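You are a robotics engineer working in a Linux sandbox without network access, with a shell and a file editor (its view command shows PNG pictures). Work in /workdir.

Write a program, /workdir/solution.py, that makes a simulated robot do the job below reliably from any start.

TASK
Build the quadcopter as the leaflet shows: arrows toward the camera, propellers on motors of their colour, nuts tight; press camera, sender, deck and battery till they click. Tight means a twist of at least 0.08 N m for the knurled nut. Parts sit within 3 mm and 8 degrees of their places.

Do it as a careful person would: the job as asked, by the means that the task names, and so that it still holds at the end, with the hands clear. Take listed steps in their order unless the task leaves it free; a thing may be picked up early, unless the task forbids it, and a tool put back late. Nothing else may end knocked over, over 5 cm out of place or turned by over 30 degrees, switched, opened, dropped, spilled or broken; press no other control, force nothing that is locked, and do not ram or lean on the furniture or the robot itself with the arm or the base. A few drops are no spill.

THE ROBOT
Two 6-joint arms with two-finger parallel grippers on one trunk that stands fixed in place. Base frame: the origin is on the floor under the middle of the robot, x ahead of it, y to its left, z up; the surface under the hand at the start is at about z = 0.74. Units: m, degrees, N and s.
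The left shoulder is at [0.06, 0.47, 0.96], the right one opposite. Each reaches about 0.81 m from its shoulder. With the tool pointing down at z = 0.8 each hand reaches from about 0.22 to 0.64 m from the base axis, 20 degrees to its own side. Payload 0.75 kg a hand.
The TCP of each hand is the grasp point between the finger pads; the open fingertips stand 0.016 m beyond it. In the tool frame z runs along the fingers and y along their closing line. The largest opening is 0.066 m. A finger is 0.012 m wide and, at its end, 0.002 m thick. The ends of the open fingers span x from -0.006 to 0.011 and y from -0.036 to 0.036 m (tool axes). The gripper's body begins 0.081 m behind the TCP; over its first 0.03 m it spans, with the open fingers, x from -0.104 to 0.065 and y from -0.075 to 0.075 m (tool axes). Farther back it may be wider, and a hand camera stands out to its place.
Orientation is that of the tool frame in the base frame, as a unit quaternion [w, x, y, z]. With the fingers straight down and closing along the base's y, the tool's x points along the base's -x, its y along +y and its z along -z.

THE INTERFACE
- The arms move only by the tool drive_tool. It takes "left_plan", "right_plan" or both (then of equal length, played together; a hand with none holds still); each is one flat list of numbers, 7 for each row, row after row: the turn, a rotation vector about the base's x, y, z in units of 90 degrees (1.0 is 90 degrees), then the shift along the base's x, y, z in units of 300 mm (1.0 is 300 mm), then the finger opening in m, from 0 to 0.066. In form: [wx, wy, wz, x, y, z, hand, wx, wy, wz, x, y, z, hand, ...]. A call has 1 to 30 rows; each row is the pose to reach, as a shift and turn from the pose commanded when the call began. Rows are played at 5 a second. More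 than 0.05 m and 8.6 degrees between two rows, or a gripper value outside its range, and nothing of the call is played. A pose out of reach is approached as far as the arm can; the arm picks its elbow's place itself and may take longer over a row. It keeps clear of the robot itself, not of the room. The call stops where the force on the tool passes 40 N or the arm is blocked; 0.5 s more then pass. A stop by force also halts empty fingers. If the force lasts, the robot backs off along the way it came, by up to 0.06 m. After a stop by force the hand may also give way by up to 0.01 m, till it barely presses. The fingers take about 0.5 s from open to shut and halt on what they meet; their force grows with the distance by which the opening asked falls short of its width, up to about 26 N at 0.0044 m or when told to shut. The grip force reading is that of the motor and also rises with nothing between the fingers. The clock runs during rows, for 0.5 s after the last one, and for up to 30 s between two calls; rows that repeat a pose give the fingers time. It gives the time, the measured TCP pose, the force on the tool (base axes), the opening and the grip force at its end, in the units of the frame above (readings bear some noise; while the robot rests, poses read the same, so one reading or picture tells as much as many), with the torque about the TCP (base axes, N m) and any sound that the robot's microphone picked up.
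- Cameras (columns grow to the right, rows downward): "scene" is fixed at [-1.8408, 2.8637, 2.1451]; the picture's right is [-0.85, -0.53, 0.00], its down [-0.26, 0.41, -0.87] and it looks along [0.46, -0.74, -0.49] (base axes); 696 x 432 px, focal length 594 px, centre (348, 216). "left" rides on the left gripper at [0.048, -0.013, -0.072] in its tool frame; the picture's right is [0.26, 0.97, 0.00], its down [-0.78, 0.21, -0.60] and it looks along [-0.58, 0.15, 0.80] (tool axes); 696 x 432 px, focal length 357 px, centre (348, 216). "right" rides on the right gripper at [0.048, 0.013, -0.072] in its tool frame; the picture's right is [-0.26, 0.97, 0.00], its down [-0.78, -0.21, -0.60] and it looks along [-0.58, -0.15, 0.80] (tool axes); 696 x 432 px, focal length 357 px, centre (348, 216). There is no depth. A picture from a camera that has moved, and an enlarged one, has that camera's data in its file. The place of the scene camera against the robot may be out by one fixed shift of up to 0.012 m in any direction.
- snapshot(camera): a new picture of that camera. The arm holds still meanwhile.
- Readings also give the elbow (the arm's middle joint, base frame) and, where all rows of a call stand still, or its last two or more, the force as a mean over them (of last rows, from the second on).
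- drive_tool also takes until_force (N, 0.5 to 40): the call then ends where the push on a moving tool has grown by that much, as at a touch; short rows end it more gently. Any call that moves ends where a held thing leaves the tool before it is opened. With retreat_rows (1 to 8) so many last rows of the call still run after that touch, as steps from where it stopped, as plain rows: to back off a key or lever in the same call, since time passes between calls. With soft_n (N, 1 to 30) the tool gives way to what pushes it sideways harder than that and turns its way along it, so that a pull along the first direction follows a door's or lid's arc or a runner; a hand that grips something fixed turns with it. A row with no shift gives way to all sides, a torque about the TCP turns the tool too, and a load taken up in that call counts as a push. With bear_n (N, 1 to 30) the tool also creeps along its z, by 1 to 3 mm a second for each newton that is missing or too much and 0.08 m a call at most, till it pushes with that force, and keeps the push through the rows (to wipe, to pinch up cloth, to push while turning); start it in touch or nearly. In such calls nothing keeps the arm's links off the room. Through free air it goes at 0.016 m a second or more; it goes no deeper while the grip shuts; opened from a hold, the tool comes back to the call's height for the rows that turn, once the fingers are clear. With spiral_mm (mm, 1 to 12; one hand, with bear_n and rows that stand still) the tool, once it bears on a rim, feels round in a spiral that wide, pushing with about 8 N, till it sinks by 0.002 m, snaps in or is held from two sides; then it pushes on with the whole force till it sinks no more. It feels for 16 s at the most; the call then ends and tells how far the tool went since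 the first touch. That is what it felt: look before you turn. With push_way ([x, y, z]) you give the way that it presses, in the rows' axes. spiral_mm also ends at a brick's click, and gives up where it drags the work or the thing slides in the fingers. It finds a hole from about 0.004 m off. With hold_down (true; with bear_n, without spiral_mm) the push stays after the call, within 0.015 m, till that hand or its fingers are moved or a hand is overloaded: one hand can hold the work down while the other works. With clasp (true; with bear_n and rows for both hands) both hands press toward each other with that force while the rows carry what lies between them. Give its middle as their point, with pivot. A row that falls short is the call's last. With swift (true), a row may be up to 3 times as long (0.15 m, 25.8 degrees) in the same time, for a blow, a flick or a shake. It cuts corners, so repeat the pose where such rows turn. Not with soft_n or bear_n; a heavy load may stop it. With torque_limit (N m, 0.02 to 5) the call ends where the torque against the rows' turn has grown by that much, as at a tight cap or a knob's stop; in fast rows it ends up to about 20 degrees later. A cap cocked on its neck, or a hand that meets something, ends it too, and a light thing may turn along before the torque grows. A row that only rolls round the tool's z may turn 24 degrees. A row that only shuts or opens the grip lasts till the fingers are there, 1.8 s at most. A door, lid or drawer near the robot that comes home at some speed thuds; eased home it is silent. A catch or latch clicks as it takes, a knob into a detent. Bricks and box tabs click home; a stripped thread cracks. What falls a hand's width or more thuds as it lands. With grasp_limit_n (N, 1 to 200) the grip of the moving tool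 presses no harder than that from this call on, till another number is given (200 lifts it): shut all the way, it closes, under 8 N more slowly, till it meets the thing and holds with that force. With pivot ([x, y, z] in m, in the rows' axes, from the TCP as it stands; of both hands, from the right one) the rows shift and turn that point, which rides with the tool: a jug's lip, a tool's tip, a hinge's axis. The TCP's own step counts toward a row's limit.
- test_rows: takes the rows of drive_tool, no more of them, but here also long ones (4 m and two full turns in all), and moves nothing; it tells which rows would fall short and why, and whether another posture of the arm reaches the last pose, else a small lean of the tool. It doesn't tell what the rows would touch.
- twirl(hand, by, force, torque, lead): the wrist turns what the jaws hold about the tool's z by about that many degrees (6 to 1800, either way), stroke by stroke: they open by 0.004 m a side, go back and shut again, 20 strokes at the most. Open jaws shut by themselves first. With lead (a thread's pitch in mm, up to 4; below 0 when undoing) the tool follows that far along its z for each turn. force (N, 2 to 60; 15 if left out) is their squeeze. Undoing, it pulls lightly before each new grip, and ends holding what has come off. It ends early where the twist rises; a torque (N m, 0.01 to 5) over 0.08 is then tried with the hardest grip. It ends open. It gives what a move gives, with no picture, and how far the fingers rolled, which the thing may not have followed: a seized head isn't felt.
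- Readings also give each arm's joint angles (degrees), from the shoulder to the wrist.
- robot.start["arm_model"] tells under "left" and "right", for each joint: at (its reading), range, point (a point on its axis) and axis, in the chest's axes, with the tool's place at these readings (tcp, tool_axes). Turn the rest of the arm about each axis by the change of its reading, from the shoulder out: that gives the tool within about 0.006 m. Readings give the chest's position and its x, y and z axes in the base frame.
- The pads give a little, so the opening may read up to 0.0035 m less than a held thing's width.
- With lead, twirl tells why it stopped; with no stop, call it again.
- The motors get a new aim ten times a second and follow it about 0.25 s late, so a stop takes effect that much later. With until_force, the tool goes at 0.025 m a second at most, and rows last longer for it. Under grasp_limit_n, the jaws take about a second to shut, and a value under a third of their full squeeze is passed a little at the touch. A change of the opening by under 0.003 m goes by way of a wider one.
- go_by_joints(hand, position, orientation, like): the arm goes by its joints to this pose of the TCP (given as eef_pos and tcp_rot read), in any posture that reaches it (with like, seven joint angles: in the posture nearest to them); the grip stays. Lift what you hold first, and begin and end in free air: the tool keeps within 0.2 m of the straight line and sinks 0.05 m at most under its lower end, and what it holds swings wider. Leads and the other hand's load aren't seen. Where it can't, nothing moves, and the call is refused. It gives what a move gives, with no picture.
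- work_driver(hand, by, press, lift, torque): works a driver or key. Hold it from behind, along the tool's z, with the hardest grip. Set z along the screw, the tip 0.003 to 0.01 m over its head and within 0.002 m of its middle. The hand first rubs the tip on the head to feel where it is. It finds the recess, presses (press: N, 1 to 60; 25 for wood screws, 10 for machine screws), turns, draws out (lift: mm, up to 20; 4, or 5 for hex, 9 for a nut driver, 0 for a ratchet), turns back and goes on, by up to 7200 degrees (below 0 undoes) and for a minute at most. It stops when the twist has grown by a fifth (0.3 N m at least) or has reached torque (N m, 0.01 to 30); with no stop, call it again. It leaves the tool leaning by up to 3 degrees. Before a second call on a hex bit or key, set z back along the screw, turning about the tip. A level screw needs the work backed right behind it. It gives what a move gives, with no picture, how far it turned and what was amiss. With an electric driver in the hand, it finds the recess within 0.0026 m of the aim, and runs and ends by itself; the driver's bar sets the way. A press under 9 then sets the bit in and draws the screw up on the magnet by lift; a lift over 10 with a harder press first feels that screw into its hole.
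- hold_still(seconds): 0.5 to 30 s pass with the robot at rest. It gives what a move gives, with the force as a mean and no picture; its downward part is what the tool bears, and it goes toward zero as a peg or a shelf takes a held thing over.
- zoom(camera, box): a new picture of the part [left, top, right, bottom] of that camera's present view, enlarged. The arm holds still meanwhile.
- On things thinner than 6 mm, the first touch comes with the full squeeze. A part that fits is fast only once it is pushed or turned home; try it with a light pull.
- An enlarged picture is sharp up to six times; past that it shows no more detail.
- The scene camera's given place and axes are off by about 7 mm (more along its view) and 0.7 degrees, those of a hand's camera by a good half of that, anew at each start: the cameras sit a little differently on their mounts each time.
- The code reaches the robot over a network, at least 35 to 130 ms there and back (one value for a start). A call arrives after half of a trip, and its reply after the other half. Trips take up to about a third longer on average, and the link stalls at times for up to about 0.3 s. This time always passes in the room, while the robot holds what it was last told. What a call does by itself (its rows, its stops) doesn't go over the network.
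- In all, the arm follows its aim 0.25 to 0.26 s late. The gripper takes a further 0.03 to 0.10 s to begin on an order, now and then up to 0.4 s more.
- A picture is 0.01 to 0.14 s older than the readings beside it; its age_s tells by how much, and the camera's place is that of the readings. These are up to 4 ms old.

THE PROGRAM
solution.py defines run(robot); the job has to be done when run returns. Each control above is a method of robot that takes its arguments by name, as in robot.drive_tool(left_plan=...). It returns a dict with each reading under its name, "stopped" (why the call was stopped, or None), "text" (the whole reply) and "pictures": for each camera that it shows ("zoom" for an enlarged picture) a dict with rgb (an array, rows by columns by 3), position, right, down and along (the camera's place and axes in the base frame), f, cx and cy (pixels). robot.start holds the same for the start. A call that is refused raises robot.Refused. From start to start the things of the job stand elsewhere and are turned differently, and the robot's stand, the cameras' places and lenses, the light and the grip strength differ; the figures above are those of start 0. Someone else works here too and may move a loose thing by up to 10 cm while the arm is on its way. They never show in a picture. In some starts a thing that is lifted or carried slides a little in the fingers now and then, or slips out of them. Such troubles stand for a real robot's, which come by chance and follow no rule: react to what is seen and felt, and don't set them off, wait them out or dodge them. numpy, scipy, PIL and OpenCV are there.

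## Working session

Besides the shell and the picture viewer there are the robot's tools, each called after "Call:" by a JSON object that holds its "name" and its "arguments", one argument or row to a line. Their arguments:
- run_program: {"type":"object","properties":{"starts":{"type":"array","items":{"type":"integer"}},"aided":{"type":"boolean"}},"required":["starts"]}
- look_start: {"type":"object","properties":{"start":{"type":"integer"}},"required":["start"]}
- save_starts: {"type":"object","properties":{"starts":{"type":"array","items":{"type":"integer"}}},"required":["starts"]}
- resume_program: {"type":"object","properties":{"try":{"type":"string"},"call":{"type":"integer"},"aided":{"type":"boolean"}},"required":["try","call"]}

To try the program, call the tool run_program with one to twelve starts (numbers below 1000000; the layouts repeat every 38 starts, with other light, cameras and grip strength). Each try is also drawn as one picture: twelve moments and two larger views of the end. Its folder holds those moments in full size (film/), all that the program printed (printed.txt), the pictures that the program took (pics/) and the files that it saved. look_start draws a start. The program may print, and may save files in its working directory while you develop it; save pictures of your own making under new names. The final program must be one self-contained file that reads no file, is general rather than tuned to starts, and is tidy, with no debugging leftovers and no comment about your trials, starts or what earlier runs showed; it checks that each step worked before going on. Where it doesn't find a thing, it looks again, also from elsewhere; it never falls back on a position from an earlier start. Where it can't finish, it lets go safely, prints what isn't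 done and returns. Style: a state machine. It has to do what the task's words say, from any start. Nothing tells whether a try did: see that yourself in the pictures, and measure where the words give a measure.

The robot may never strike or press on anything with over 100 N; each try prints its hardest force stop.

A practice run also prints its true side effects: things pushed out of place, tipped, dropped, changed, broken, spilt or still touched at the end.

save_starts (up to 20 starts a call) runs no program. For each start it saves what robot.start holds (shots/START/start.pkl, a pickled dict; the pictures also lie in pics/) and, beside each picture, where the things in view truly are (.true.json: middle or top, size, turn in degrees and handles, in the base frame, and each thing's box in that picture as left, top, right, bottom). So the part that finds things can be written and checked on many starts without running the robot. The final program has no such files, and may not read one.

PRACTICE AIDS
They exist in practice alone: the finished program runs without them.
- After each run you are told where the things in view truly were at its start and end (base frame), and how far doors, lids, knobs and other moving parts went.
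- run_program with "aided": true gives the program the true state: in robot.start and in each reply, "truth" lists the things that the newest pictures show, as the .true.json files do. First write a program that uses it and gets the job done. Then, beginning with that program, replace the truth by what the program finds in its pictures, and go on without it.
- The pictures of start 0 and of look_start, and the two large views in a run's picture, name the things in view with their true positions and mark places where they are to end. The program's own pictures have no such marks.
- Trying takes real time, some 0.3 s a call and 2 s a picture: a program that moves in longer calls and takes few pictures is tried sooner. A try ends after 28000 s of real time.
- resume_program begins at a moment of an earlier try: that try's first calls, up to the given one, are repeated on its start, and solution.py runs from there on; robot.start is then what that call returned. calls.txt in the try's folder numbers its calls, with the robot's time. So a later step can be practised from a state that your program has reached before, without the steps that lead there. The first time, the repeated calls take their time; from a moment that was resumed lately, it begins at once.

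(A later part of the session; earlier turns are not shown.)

Call:
{"name": "run_program", "arguments": {
  "starts": [2,3,4,6,7,10,14,16,29,31],
  "aided": true
}}

```text
start 2: the program ran to its end; ended at 1519 s after 1197 calls; force stops 0; side effects: none; picture: runs/023_start2/film.png
truly, at the start (base frame, m): quadcopter frame middle [0.478, -0.093, 0.763], turned -90.0 degrees; red power board middle [0.353, 0.14, 0.754], turned -3.0 degrees; orange stack spacer middle [0.423, 0.137, 0.753], turned -93.0 degrees; blue flight board middle [0.493, 0.133, 0.754], turned -93.0 degrees; purple standoff middle [0.382, 0.087, 0.758], turned 64.0 degrees; purple standoff middle [0.394, 0.322, 0.758], turned 30.0 degrees; purple standoff middle [0.322, 0.26, 0.758], turned 135.0 degrees; blue propeller middle [0.355, -0.463, 0.756], turned -84.0 degrees; green propeller middle [0.487, -0.464, 0.756], turned -95.0 degrees; blue propeller middle [0.553, -0.464, 0.756], turned -86.0 degrees; green propeller middle [0.421, -0.463, 0.756], turned -97.0 degrees; top deck middle [0.51, 0.278, 0.757], turned -93.0 degrees; yellow flight battery middle [0.566, 0.151, 0.759], turned -179.0 degrees; knurled nut middle [0.627, -0.407, 0.746], turned 86.0 degrees; knurled nut middle [0.61, 0.011, 0.746], turned -45.0 degrees; grey electronics tray middle [0.451, 0.205, 0.747], turned -93.0 degrees
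truly, at the end (base frame, m): quadcopter frame middle [0.362, -0.033, 0.763], turned -7.0 degrees; red power board middle [0.362, -0.033, 0.754], turned -6.0 degrees; orange stack spacer middle [0.362, -0.033, 0.759], turned 174.0 degrees; blue flight board middle [0.362, -0.033, 0.765], turned -7.0 degrees; purple standoff middle [0.34, -0.077, 0.765], turned 1.0 degrees; purple standoff middle [0.373, -0.08, 0.765], turned 96.0 degrees; purple standoff middle [0.35, 0.014, 0.765], turned -164.0 degrees; blue propeller middle [0.271, -0.105, 0.774], turned -7.0 degrees; green propeller middle [0.29, 0.058, 0.774], turned 173.0 degrees; blue propeller middle [0.453, 0.039, 0.774], turned -8.0 degrees; white flight camera middle [0.354, -0.101, 0.761], turned -6.0 degrees; silver video sender middle [0.369, 0.031, 0.773], turned 173.0 degrees; top deck middle [0.362, -0.033, 0.785], turned 173.0 degrees; yellow flight battery middle [0.362, -0.033, 0.797], turned 174.0 degrees; knurled nut middle [0.271, -0.105, 0.784], turned -133.0 degrees; knurled nut middle [0.453, 0.039, 0.784], turned 3.0 degrees
left 0 3182s cpu 236

start 3: the program ran to its end; ended at 1428 s after 1092 calls; force stops 0; side effects: none; picture: runs/023_start3/film.png
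truly, at the start (base frame, m): quadcopter frame middle [0.532, -0.113, 0.763], turned -91.0 degrees; red power board middle [0.41, 0.115, 0.754], turned 0.0 degrees; orange stack spacer middle [0.48, 0.115, 0.753], turned -90.0 degrees; blue flight board middle [0.55, 0.115, 0.754], turned -90.0 degrees; purple standoff middle [0.617, 0.144, 0.758], turned -45.0 degrees; purple standoff middle [0.492, 0.214, 0.758], turned 40.0 degrees; purple standoff middle [0.378, 0.252, 0.758], turned 36.0 degrees; purple standoff middle [0.417, 0.074, 0.758], turned 46.0 degrees; blue propeller middle [0.406, -0.43, 0.756], turned -84.0 degrees; green propeller middle [0.538, -0.43, 0.756], turned -95.0 degrees; blue propeller middle [0.604, -0.43, 0.756], turned -86.0 degrees; green propeller middle [0.472, -0.43, 0.756], turned -97.0 degrees; white flight camera middle [0.367, -0.024, 0.75], turned 152.0 degrees; silver video sender middle [0.521, 0.349, 0.762], turned -111.0 degrees; top deck middle [0.592, 0.211, 0.75], turned 77.0 degrees; yellow flight battery middle [0.452, 0.382, 0.755], turned -22.0 degrees
truly, at the end (base frame, m): quadcopter frame middle [0.437, -0.056, 0.763], turned 71.0 degrees; red power board middle [0.437, -0.056, 0.754], turned 71.0 degrees; orange stack spacer middle [0.437, -0.056, 0.759], turned 161.0 degrees; blue flight board middle [0.437, -0.056, 0.765], turned 71.0 degrees; purple standoff middle [0.399, -0.025, 0.765], turned 93.0 degrees; purple standoff middle [0.486, -0.054, 0.765], turned 95.0 degrees; blue propeller middle [0.488, -0.16, 0.774], turned -108.0 degrees; green propeller middle [0.333, -0.106, 0.774], turned -109.0 degrees; blue propeller middle [0.386, 0.048, 0.774], turned 84.0 degrees; green propeller middle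 [0.541, -0.005, 0.774], turned -110.0 degrees; white flight camera middle [0.502, -0.078, 0.761], turned 72.0 degrees; silver video sender middle [0.376, -0.035, 0.773], turned 70.0 degrees; top deck middle [0.437, -0.056, 0.785], turned 71.0 degrees; yellow flight battery middle [0.437, -0.056, 0.797], turned -109.0 degrees; knurled nut middle [0.541, -0.005, 0.784], turned -94.0 degrees; knurled nut middle [0.487, -0.16, 0.784], turned -39.0 degrees
left 1 3171s cpu 221

start 4: the program ran to its end; ended at 1183 s after 973 calls; force stops 1, the hardest at 40 N; side effects: none; picture: runs/023_start4/film.png
truly, at the start (base frame, m): quadcopter frame middle [0.552, -0.094, 0.763], turned -85.0 degrees; red power board middle [0.41, 0.115, 0.754], turned 0.0 degrees; orange stack spacer middle [0.48, 0.115, 0.753], turned -90.0 degrees; blue flight board middle [0.55, 0.115, 0.754], turned -90.0 degrees; purple standoff middle [0.38, 0.245, 0.758], turned -49.0 degrees; purple standoff middle [0.587, 0.338, 0.754], turned -86.0 degrees; purple standoff middle [0.412, 0.263, 0.758], turned 144.0 degrees; purple standoff middle [0.354, -0.046, 0.754], turned 141.0 degrees; blue propeller middle [0.421, -0.447, 0.756], turned -86.0 degrees; green propeller middle [0.553, -0.452, 0.756], turned -97.0 degrees; blue propeller middle [0.619, -0.454, 0.756], turned -88.0 degrees; green propeller middle [0.487, -0.449, 0.756], turned -99.0 degrees; white flight camera middle [0.378, -0.165, 0.75], turned -8.0 degrees; silver video sender middle [0.602, 0.092, 0.766], turned -155.0 degrees; top deck middle [0.531, 0.228, 0.755], turned -22.0 degrees; yellow flight battery middle [0.514, 0.341, 0.755], turned 96.0 degrees
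truly, at the end (base frame, m): quadcopter frame middle [0.409, -0.106, 0.763], turned 90.0 degrees; red power board middle [0.409, -0.106, 0.754], turned 90.0 degrees; orange stack spacer middle [0.409, -0.106, 0.759], turned -90.0 degrees; blue flight board middle [0.409, -0.106, 0.765], turned 90.0 degrees; purple standoff middle [0.455, -0.088, 0.765], turned 10.0 degrees; purple standoff middle [0.362, -0.089, 0.765], turned -171.0 degrees; blue propeller middle [0.491, -0.187, 0.774], turned -89.0 degrees; green propeller middle [0.328, -0.189, 0.774], turned -89.0 degrees; blue propeller middle [0.326, -0.025, 0.774], turned -90.0 degrees; green propeller middle [0.49, -0.023, 0.774], turned -89.0 degrees; white flight camera middle [0.478, -0.106, 0.761], turned 90.0 degrees; silver video sender middle [0.345, -0.107, 0.773], turned -90.0 degrees; top deck middle [0.409, -0.106, 0.785], turned 90.0 degrees; yellow flight battery middle [0.409, -0.106, 0.797], turned -89.0 degrees; knurled nut middle [0.491, -0.188, 0.784], turned -57.0 degrees; knurled nut middle [0.327, -0.189, 0.784], turned 38.0 degrees
left 0 2867s cpu 166

start 6: the program ran to its end; ended at 1203 s after 988 calls; force stops 0; side effects: none; picture: runs/023_start6/film.png
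truly, at the start (base frame, m): quadcopter frame middle [0.502, 0.06, 0.763], turned -178.0 degrees; red power board middle [0.36, 0.265, 0.754], turned 0.0 degrees; orange stack spacer middle [0.43, 0.265, 0.753], turned -90.0 degrees; blue flight board middle [0.5, 0.265, 0.754], turned -90.0 degrees; purple standoff middle [0.576, 0.276, 0.758], turned -156.0 degrees; purple standoff middle [0.463, 0.441, 0.758], turned -78.0 degrees; purple standoff middle [0.508, 0.504, 0.754], turned -29.0 degrees; purple standoff middle [0.481, 0.336, 0.758], turned -78.0 degrees; blue propeller middle [0.349, -0.292, 0.756], turned -87.0 degrees; green propeller middle [0.481, -0.299, 0.756], turned -98.0 degrees; blue propeller middle [0.547, -0.303, 0.756], turned -89.0 degrees; green propeller middle [0.415, -0.295, 0.756], turned -100.0 degrees; silver video sender middle [0.541, 0.236, 0.766], turned -75.0 degrees; top deck middle [0.389, 0.526, 0.746], turned 91.0 degrees; yellow flight battery middle [0.551, 0.366, 0.759], turned 77.0 degrees; knurled nut middle [0.428, -0.082, 0.746], turned -38.0 degrees
truly, at the end (base frame, m): quadcopter frame middle [0.373, -0.012, 0.763], turned 93.0 degrees; red power board middle [0.373, -0.012, 0.754], turned 93.0 degrees; orange stack spacer middle [0.373, -0.012, 0.759], turned 3.0 degrees; blue flight board middle [0.373, -0.012, 0.765], turned 93.0 degrees; purple standoff middle [0.418, 0.007, 0.765], turned -19.0 degrees; purple standoff middle [0.42, -0.026, 0.765], turned 8.0 degrees; purple standoff middle [0.327, 0.003, 0.765], turned 54.0 degrees; blue propeller middle [0.458, -0.09, 0.774], turned 93.0 degrees; green propeller middle [0.295, -0.098, 0.774], turned -86.0 degrees; blue propeller middle [0.287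, 0.066, 0.774], turned -86.0 degrees; green propeller middle [0.451, 0.074, 0.774], turned 92.0 degrees; white flight camera middle [0.442, -0.009, 0.761], turned 93.0 degrees; silver video sender middle [0.309, -0.015, 0.773], turned 93.0 degrees; top deck middle [0.373, -0.012, 0.785], turned 92.0 degrees; yellow flight battery middle [0.373, -0.012, 0.797], turned 93.0 degrees; knurled nut middle [0.459, -0.09, 0.784], turned -10.0 degrees
left 0 2837s cpu 148

start 7: the program ran to its end; ended at 1198 s after 917 calls; force stops 0; side effects: none; picture: runs/023_start7/film.png
truly, at the start (base frame, m): quadcopter frame middle [0.443, -0.063, 0.763], turned 80.0 degrees; red power board middle [0.31, 0.165, 0.754], turned 0.0 degrees; orange stack spacer middle [0.38, 0.165, 0.753], turned -90.0 degrees; blue flight board middle [0.45, 0.165, 0.754], turned -90.0 degrees; purple standoff middle [0.432, 0.378, 0.754], turned -80.0 degrees; purple standoff middle [0.498, 0.097, 0.754], turned -133.0 degrees; purple standoff middle [0.6, 0.242, 0.754], turned 47.0 degrees; purple standoff middle [0.408, 0.378, 0.754], turned 82.0 degrees; blue propeller middle [0.329, -0.399, 0.756], turned -81.0 degrees; green propeller middle [0.46, -0.392, 0.756], turned -92.0 degrees; green propeller middle [0.395, -0.395, 0.756], turned -94.0 degrees; white flight camera middle [0.375, 0.436, 0.75], turned 172.0 degrees; top deck middle [0.46, 0.31, 0.757], turned -90.0 degrees; yellow flight battery middle [0.511, 0.229, 0.759], turned 83.0 degrees; knurled nut middle [0.433, -0.229, 0.746], turned -165.0 degrees; grey electronics tray middle [0.405, 0.235, 0.747], turned -90.0 degrees
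truly, at the end (base frame, m): quadcopter frame middle [0.306, -0.045, 0.763], turned -89.0 degrees; red power board middle [0.306, -0.045, 0.754], turned -89.0 degrees; orange stack spacer middle [0.306, -0.045, 0.759], turned -89.0 degrees; blue flight board middle [0.306, -0.046, 0.765], turned -89.0 degrees; purple standoff middle [0.26, -0.029, 0.765], turned -168.0 degrees; purple standoff middle [0.352, -0.061, 0.765], turned 165.0 degrees; purple standoff middle [0.352, -0.027, 0.765], turned 52.0 degrees; blue propeller middle [0.223, 0.035, 0.774], turned -89.0 degrees; green propeller middle [0.387, 0.038, 0.774], turned 91.0 degrees; blue propeller middle [0.39, -0.126, 0.774], turned -89.0 degrees; green propeller middle [0.226, -0.128, 0.774], turned -89.0 degrees; white flight camera middle [0.237, -0.046, 0.761], turned -89.0 degrees; silver video sender middle [0.37, -0.044, 0.773], turned -89.0 degrees; top deck middle [0.306, -0.045, 0.785], turned -89.0 degrees; yellow flight battery middle [0.306, -0.045, 0.797], turned 91.0 degrees; knurled nut middle [0.226, -0.128, 0.784], turned -51.0 degrees
left 0 2786s cpu 201

start 10: the program ran to its end; ended at 1247 s after 959 calls; force stops 0; side effects: none; picture: runs/023_start10/film.png
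truly, at the start (base frame, m): quadcopter frame middle [0.451, -0.091, 0.763], turned -16.0 degrees; red power board middle [0.36, 0.115, 0.754], turned 0.0 degrees; orange stack spacer middle [0.43, 0.115, 0.753], turned -90.0 degrees; blue flight board middle [0.5, 0.115, 0.754], turned -90.0 degrees; purple standoff middle [0.561, 0.3, 0.758], turned -101.0 degrees; purple standoff middle [0.324, 0.127, 0.749], turned -92.0 degrees; purple standoff middle [0.45, 0.215, 0.758], turned 178.0 degrees; blue propeller middle [0.369, -0.438, 0.756], turned -82.0 degrees; blue propeller middle [0.567, -0.432, 0.756], turned -84.0 degrees; green propeller middle [0.435, -0.436, 0.756], turned -95.0 degrees; white flight camera middle [0.423, 0.339, 0.75], turned -107.0 degrees; silver video sender middle [0.279, 0.188, 0.762], turned 158.0 degrees; top deck middle [0.475, 0.285, 0.755], turned 95.0 degrees; yellow flight battery middle [0.561, 0.194, 0.759], turned -164.0 degrees; knurled nut middle [0.598, -0.089, 0.746], turned -78.0 degrees; grey electronics tray middle [0.455, 0.185, 0.747], turned -90.0 degrees
truly, at the end (base frame, m): quadcopter frame middle [0.353, -0.054, 0.763], turned 176.0 degrees; red power board middle [0.353, -0.054, 0.754], turned 176.0 degrees; orange stack spacer middle [0.353, -0.054, 0.759], turned -4.0 degrees; blue flight board middle [0.353, -0.054, 0.765], turned 176.0 degrees; purple standoff middle [0.34, -0.007, 0.765], turned -117.0 degrees; purple standoff middle [0.333, -0.099, 0.765], turned -40.0 degrees; blue propeller middle [0.265, -0.13, 0.774], turned -2.0 degrees; green propeller middle [0.428, -0.142, 0.774], turned -4.0 degrees; blue propeller middle [0.44, 0.021, 0.774], turned 175.0 degrees; green propeller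 middle [0.277, 0.033, 0.774], turned -4.0 degrees; white flight camera middle [0.358, 0.015, 0.761], turned 176.0 degrees; silver video sender middle [0.348, -0.118, 0.773], turned -5.0 degrees; top deck middle [0.353, -0.054, 0.785], turned 176.0 degrees; yellow flight battery middle [0.353, -0.054, 0.797], turned 176.0 degrees; knurled nut middle [0.441, 0.021, 0.784], turned -60.0 degrees; knurled nut middle [0.277, 0.033, 0.784], turned -16.0 degrees
left 0 2896s cpu 159

start 14: the program ran to its end; ended at 1547 s after 1202 calls; force stops 1, the hardest at 40 N; side effects: quad nut on the floor; picture: runs/023_start14/film.png
truly, at the start (base frame, m): quadcopter frame middle [0.471, -0.022, 0.763], turned -139.0 degrees; red power board middle [0.41, 0.215, 0.754], turned 0.0 degrees; orange stack spacer middle [0.48, 0.215, 0.753], turned -90.0 degrees; blue flight board middle [0.55, 0.215, 0.754], turned -90.0 degrees; purple standoff middle [0.313, 0.126, 0.754], turned 75.0 degrees; purple standoff middle [0.335, 0.239, 0.745], turned -49.0 degrees; purple standoff middle [0.327, 0.396, 0.754], turned 130.0 degrees; blue propeller middle [0.398, -0.343, 0.756], turned -82.0 degrees; green propeller middle [0.53, -0.339, 0.756], turned -93.0 degrees; blue propeller middle [0.596, -0.337, 0.756], turned -84.0 degrees; green propeller middle [0.464, -0.341, 0.756], turned -95.0 degrees; white flight camera middle [0.339, 0.315, 0.75], turned -17.0 degrees; silver video sender middle [0.5, 0.281, 0.766], turned 0.0 degrees; top deck middle [0.56, 0.36, 0.757], turned -90.0 degrees; yellow flight battery middle [0.597, 0.285, 0.759], turned 130.0 degrees; knurled nut middle [0.56, -0.242, 0.75], turned 80.0 degrees
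truly, at the end (base frame, m): quadcopter frame middle [0.431, -0.049, 0.763], turned 179.0 degrees; top deck middle [0.431, -0.049, 0.785], turned 179.0 degrees; yellow flight battery middle [0.476, 0.267, 0.759], turned 60.0 degrees; grey propeller tray middle [0.489, -0.316, 0.749], turned -89.0 degrees; grey electronics tray middle [0.505, 0.286, 0.747], turned -90.0 degrees
left 3 3365s cpu 250

start 16: the program ran to its end; ended at 1250 s after 1006 calls; force stops 0; side effects: none; picture: runs/023_start16/film.png
truly, at the start (base frame, m): quadcopter frame middle [0.545, -0.044, 0.763], turned -60.0 degrees; red power board middle [0.41, 0.165, 0.754], turned 0.0 degrees; orange stack spacer middle [0.48, 0.165, 0.753], turned -90.0 degrees; blue flight board middle [0.55, 0.165, 0.754], turned -90.0 degrees; purple standoff middle [0.449, 0.311, 0.758], turned 150.0 degrees; purple standoff middle [0.418, 0.205, 0.758], turned 164.0 degrees; purple standoff middle [0.323, 0.271, 0.754], turned 135.0 degrees; purple standoff middle [0.565, 0.269, 0.758], turned 13.0 degrees; blue propeller middle [0.406, -0.38, 0.756], turned -84.0 degrees; green propeller middle [0.538, -0.38, 0.756], turned -95.0 degrees; blue propeller middle [0.604, -0.38, 0.756], turned -86.0 degrees; white flight camera middle [0.575, 0.342, 0.754], turned 116.0 degrees; silver video sender middle [0.679, 0.155, 0.762], turned -86.0 degrees; top deck middle [0.485, 0.412, 0.746], turned -85.0 degrees; yellow flight battery middle [0.345, 0.076, 0.755], turned -110.0 degrees; knurled nut middle [0.37, -0.103, 0.746], turned 121.0 degrees
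truly, at the end (base frame, m): quadcopter frame middle [0.447, -0.063, 0.763], turned -123.0 degrees; red power board middle [0.446, -0.063, 0.754], turned -123.0 degrees; blue propeller middle [0.422, 0.05, 0.774], turned 58.0 degrees; green propeller middle [0.56, -0.038, 0.774], turned 57.0 degrees; blue propeller middle [0.472, -0.176, 0.774], turned -122.0 degrees; green propeller middle [0.334, -0.088, 0.774], turned 60.0 degrees; white flight camera middle [0.388, -0.026, 0.761], turned -123.0 degrees; silver video sender middle [0.5, -0.098, 0.773], turned 57.0 degrees; top deck middle [0.447, -0.063, 0.785], turned 57.0 degrees; yellow flight battery middle [0.447, -0.063, 0.797], turned 57.0 degrees; knurled nut middle [0.333, -0.088, 0.784], turned -51.0 degrees; knurled nut middle [0.422, 0.05, 0.784], turned 126.0 degrees; knurled nut middle [0.471, -0.177, 0.784], turned 26.0 degrees; grey propeller tray middle [0.502, -0.355, 0.749], turned -90.0 degrees; grey electronics tray middle [0.505, 0.235, 0.747], turned -90.0 degrees
left 0 2876s cpu 162

start 29: the program ran to its end; ended at 1561 s after 1143 calls; force stops 0; side effects: none; picture: runs/023_start29/film.png
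truly, at the start (base frame, m): quadcopter frame middle [0.464, 0.019, 0.763], turned 99.0 degrees; red power board middle [0.367, 0.219, 0.754], turned -2.0 degrees; orange stack spacer middle [0.437, 0.216, 0.753], turned -92.0 degrees; blue flight board middle [0.507, 0.213, 0.754], turned -92.0 degrees; purple standoff middle [0.432, 0.424, 0.754], turned -119.0 degrees; purple standoff middle [0.389, 0.449, 0.754], turned -59.0 degrees; blue propeller middle [0.362, -0.286, 0.756], turned -85.0 degrees; green propeller middle [0.494, -0.288, 0.756], turned -96.0 degrees; blue propeller middle [0.56, -0.288, 0.756], turned -87.0 degrees; green propeller middle [0.428, -0.287, 0.756], turned -98.0 degrees; silver video sender middle [0.381, 0.402, 0.766], turned 54.0 degrees; top deck middle [0.523, 0.358, 0.757], turned -92.0 degrees; yellow flight battery middle [0.618, -0.012, 0.755], turned 0.0 degrees; knurled nut middle [0.525, -0.163, 0.75], turned -87.0 degrees; knurled nut middle [0.646, -0.356, 0.746], turned 99.0 degrees; grey propeller tray middle [0.461, -0.262, 0.749], turned -91.0 degrees
truly, at the end (base frame, m): quadcopter frame middle [0.368, -0.006, 0.763], turned 8.0 degrees; red power board middle [0.368, -0.005, 0.754], turned 8.0 degrees; orange stack spacer middle [0.368, -0.006, 0.759], turned -172.0 degrees; blue flight board middle [0.367, -0.005, 0.765], turned 8.0 degrees; purple standoff middle [0.345, 0.038, 0.765], turned 150.0 degrees; purple standoff middle [0.357, -0.053, 0.765], turned -38.0 degrees; blue propeller middle [0.298, -0.098, 0.774], turned -172.0 degrees; green propeller middle [0.276, 0.064, 0.774], turned -173.0 degrees; blue propeller middle [0.438, 0.086, 0.774], turned -172.0 degrees; green propeller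 middle [0.46, -0.076, 0.774], turned -172.0 degrees; white flight camera middle [0.377, -0.074, 0.761], turned 8.0 degrees; silver video sender middle [0.359, 0.058, 0.773], turned -173.0 degrees; top deck middle [0.368, -0.006, 0.785], turned -172.0 degrees; yellow flight battery middle [0.659, 0.002, 0.755], turned 3.0 degrees; knurled nut middle [0.438, 0.086, 0.784], turned -96.0 degrees; knurled nut middle [0.297, -0.098, 0.784], turned -57.0 degrees
left 1 3202s cpu 281

start 31: the program ran to its end; ended at 1391 s after 1190 calls; force stops 0; side effects: quad prop on the floor; quad frame is still touched; quad prop is still touched; picture: runs/023_start31/film.png
truly, at the start (base frame, m): quadcopter frame middle [0.4, -0.055, 0.763], turned 40.0 degrees; red power board middle [0.36, 0.165, 0.754], turned 0.0 degrees; orange stack spacer middle [0.43, 0.165, 0.753], turned -90.0 degrees; blue flight board middle [0.5, 0.165, 0.754], turned -90.0 degrees; purple standoff middle [0.484, 0.248, 0.758], turned 163.0 degrees; purple standoff middle [0.613, 0.114, 0.754], turned -89.0 degrees; purple standoff middle [0.533, 0.222, 0.758], turned 4.0 degrees; purple standoff middle [0.572, 0.091, 0.754], turned 174.0 degrees; blue propeller middle [0.357, -0.377, 0.756], turned -82.0 degrees; green propeller middle [0.489, -0.372, 0.756], turned -93.0 degrees; blue propeller middle [0.555, -0.37, 0.756], turned -84.0 degrees; green propeller middle [0.423, -0.374, 0.756], turned -95.0 degrees; white flight camera middle [0.567, 0.381, 0.75], turned -174.0 degrees; silver video sender middle [0.402, 0.408, 0.747], turned 10.0 degrees; top deck middle [0.528, 0.33, 0.756], turned 92.0 degrees; yellow flight battery middle [0.475, 0.433, 0.755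], turned -147.0 degrees
truly, at the end (base frame, m): quadcopter frame middle [0.232, -0.546, 0.806], turned -6.0 degrees; purple standoff middle [0.24, -0.582, 0.838], turned -8.0 degrees; blue propeller middle [0.297, -0.622, 0.866], turned 32.0 degrees; green propeller middle [0.136, -0.604, 0.839], turned 1.0 degrees; blue propeller middle [0.179, -0.593, 0.004], turned -12.0 degrees; green propeller middle [0.328, -0.504, 0.757], turned 5.0 degrees; top deck middle [0.233, -0.561, 0.79], turned 174.0 degrees; yellow flight battery middle [0.472, 0.452, 0.755], turned -150.0 degrees; knurled nut middle [0.329, -0.511, 0.75], turned 118.0 degrees; knurled nut middle [0.398, -0.283, 0.752], turned -12.0 degrees; grey propeller tray middle [0.447, -0.366, 0.749], turned -89.0 degrees; grey electronics tray middle [0.456, 0.278, 0.747], turned -82.0 degrees; teal junior t-shirt middle [0.667, 0.51, 0.778], its own corners (two of the hem, then the upper outer ends) [[0.658, 0.487, 0.773], [0.692, 0.507, 0.746], [0.609, 0.537, 0.745], [0.765, 0.565, 0.745]], the middle of its top edge [0.685, 0.579, 0.746], 17% lying open
left 3 3842s cpu 305
```

```bash
cd /workdir/dev
python sm.py 023 2>&1 | cut -c1-260 | head -90
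```

```text
== 023_start10 959 calls 2890s moves 34
 #456 blue propeller r seat t0/0 g13/13 n17 [ 0.2 -0.5 0. 0.2 0.2 -0.1]  
 #959 finish    The quadcopter is built.#959
== 023_start14 1202 calls 3363s moves 41
 #471 green propeller r seat t0/0 g13/13 n16 [ 0.3 -1.8 0. 0.4 -0.1 0. ]  
 #615 nut r seat t0/0 g13/13 n7 [-0.9 0.6 0. 2.6 -0.1 -1.8]  INSPECT: nut does not sit in its place#644
 #677 screw    SCREW: fingers missed nut#677 | search#719 | survey#728
 #839 nut r seat t25/25 g13/13 n10 [ 1.2 -2.1 -0.1 -0.4 0.2 -6.9]  INSERT: nut does not go in#855
 #871 nut r seat t23/24 g0/13 n8 [ 1.3 -2.5 -0.2 -0.8 -1.2 -7. ]  INSERT: nut does not go in#874
 #898 frame r spot t5/5 g13/13    CARRY: stopped in row 11 (right hand): force on tool passed its limit at#909
 #990 nut r spot t44/45 g13/13    GRASP: fingers shut to 0.0 mm on nut#993
 #1003 nut r spot t44/45 g13/13    APPROACH: nut is not #1003 | search#1006 | survey#1014
 #1082 nut l seat t0/0 g13/13    APPROACH: nut is not #1082 | search#1085 | survey#1093
 #1138 nut l spot t50/50 g13/13    There is no way to fit nut as things lie.#1141 | search#1142 | survey#1148 | There is no way to fit nut as things lie.#1193 | search#1193 | survey#1202
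 #1202 finish    Not done: nut, nut, battery#1202
== 023_start16 1006 calls 2871s moves 40
 #492 blue propeller r seat t1/1 g13/13 n16 [ 0.1 -1.3 -0. 0.5 0.2 -0.5]  
 #701 frame r spot t6/5 g13/13    SET_DOWN: a pose is out of reach#714
 #947 battery l spot t39/51 g13/13    APPROACH: battery is not #948 | search#951
 #1006 finish    The quadcopter is built.#1006
== 023_start2 1197 calls 3173s moves 46
 #422 blue propeller r seat t0/0 g13/13 n14 [ 1.2 -1. 0. -0. 0.2 -0.2]  
 #517 blue propeller l seat t10/10 g13/13    GRASP: fingers did not get round blue propeller#520
 #530 blue propeller l seat t10/10 g13/13    GRASP: fingers did not get round blue propeller#532
 #544 blue propeller r seat t25/25 g13/13    CARRY: blue propeller slipped out of fingers#556 | search#558
 #756 nut r seat t0/0 g13/13 n8 [ 1. 0.1 -0.1 1. 1. 1.5]  INSPECT: nut is not #786 | search#789
 #797 nut r seat t0/0 g13/13    APPROACH: nut is not #797 | search#800
 #1197 finish    The quadcopter is built.#1197
== 023_start29 1143 calls 3197s moves 29
 #366 deck l seat t1/0 g13/13    CARRY: deck slipped out of fingers#376 | search#378
 #414 blue propeller r seat t0/0 g13/13 n14 [-0.8 -0.5 -0.2 -0. 0.2 0.1]  
 #459 green propeller r seat t1/0 g13/13 n14 [ 0.5 -0.6 -0.2 0.1 0.4 -0.2]  
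 #521 blue propeller l seat t0/0 g13/13 n15 [-0.8 -0.7 -0.1 -0.2 -0.6 0.3]  
 #834 battery r drag t35/35 g13/13    drag#844 | search#847
 #855 battery l drag t45/45 g13/13    drag#865 | search#868 | There is no way to fit battery as things lie.#877 | search#877 | There is no way to fit battery as things lie.#885 | search#885 | There is no way to fit battery as things lie.#893 | search#893 | The
 #1143 finish    Not done: battery#1143
== 023_start3 1092 calls 3162s moves 47
 #401 blue propeller r seat t1/0 g13/13 n16 [ 1.6 -1.7 0. -0.2 0.3 0.1]  
 #778 nut r seat t15/15 g13/13 n4 [-0.1 -0.7 0.2 0.5 0.8 -0.5]  INSPECT: nut does not sit in its place#801
 #807 nut l spot t44/45 g13/13    APPROACH: nut is not #807 | search#810
 #822 nut l spot t44/45 g8/13    GRASP: fingers did not get round nut#824 | There is no way to fit nut as things lie.#835 | search#836
 #846 nut l spot t0/0 g13/13    GRASP: fingers shut to 11.8 mm on nut#848
 #864 nut l spot t41/48 g13/8    APPROACH: nut is not #864 | search#867
 #1022 battery l seat t20/20 g13/13 n13 [-0.9 -0.5 -0.4 1. 0. -5.8]  INSERT: battery does not go in#1037
 #1092 finish    Not done: blue propeller#1092
== 023_start31 1190 calls 3809s moves 39
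 #466 blue propeller r seat t5/5 g13/13 n14 [ 0.4 0.2 0.1 -0.1 0. 0.3]  INSPECT: blue propeller does not sit in its place#508
 #511 blue propeller l seat t0/0 g13/13 n17 [-1.2 -1.3 -0.2 0.3 0.3 -0. ]  
 #560 green propeller r seat t0/0 g13/13 n19 [ 0.4 -0.9 0.1 0.1 -0.4 -0.3]  
 #757 nut r seat t15/15 g5/13    ALIGN: nut slipped out of fingers#773 | search#776
 #942 screw    SCREW: fingers missed nut#942 | search#975
 #1007 nut r spot t45/45 g13/13    APPROACH: nut is not #1007 | search#1010
 #1018 nut r spot t0/0 g3/13    APPROACH: nut is not #1018 | search#1021 | survey#1029
 #1075 nut r seat t0/0 g13/13    ALIGN: frame is not #1087 | search#1090 | survey#1098 | SURVEY: nut slipped out of fingers#1098 | search#1124 | survey#1133
 #1179 nut r spot t45/45 g13/13    APPROACH: nut is not #1179 | search#1182 | survey#1190
 #1190 finish    Not done: nut, nut, battery#1190
== 023_start4 973 calls 2862s moves 32
 #274 standoff l seat t5/5 g13/13    GRASP: stopped in row 9 (left hand): force on tool passed its limit at 4#277
 #440 blue propeller r seat t1/0 g13/13 n16 [-1.5 -0.6 -0.1 0.7 -0. -0.8]  
 #973 finish    The quadcopter is built.#973
== 023_start6 988 calls 2829s moves 32
 #625 nut r seat t0/0 g13/13    APPROACH: nut is not #625 | search#628
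 #988 finish    The quadcopter is built.#988
== 023_start7 917 calls 2780s moves 31
 #468 green propeller r seat t0/0 g13/13 n16 [ 0.8 -0.8 -0.1 0.2 -0.2 -0. ]  
 #803 nut r seat t5/5 g13/13    There is no way to fit nut as things lie.#805 | search#805
 #917 finish    The quadcopter is built.#917
```

```bash
cd /workdir; wc -l src/*.py
```

```text
   189 src/a_geom.py
   150 src/b_solids.py
   302 src/c_shapes.py
   255 src/d_vision.py
   154 src/e_arm.py
   213 src/f_find.py
    34 src/g_calib.py
   260 src/h_room.py
   298 src/i_plan.py
   101 src/j_hand.py
   481 src/k_job.py
  2437 total
```

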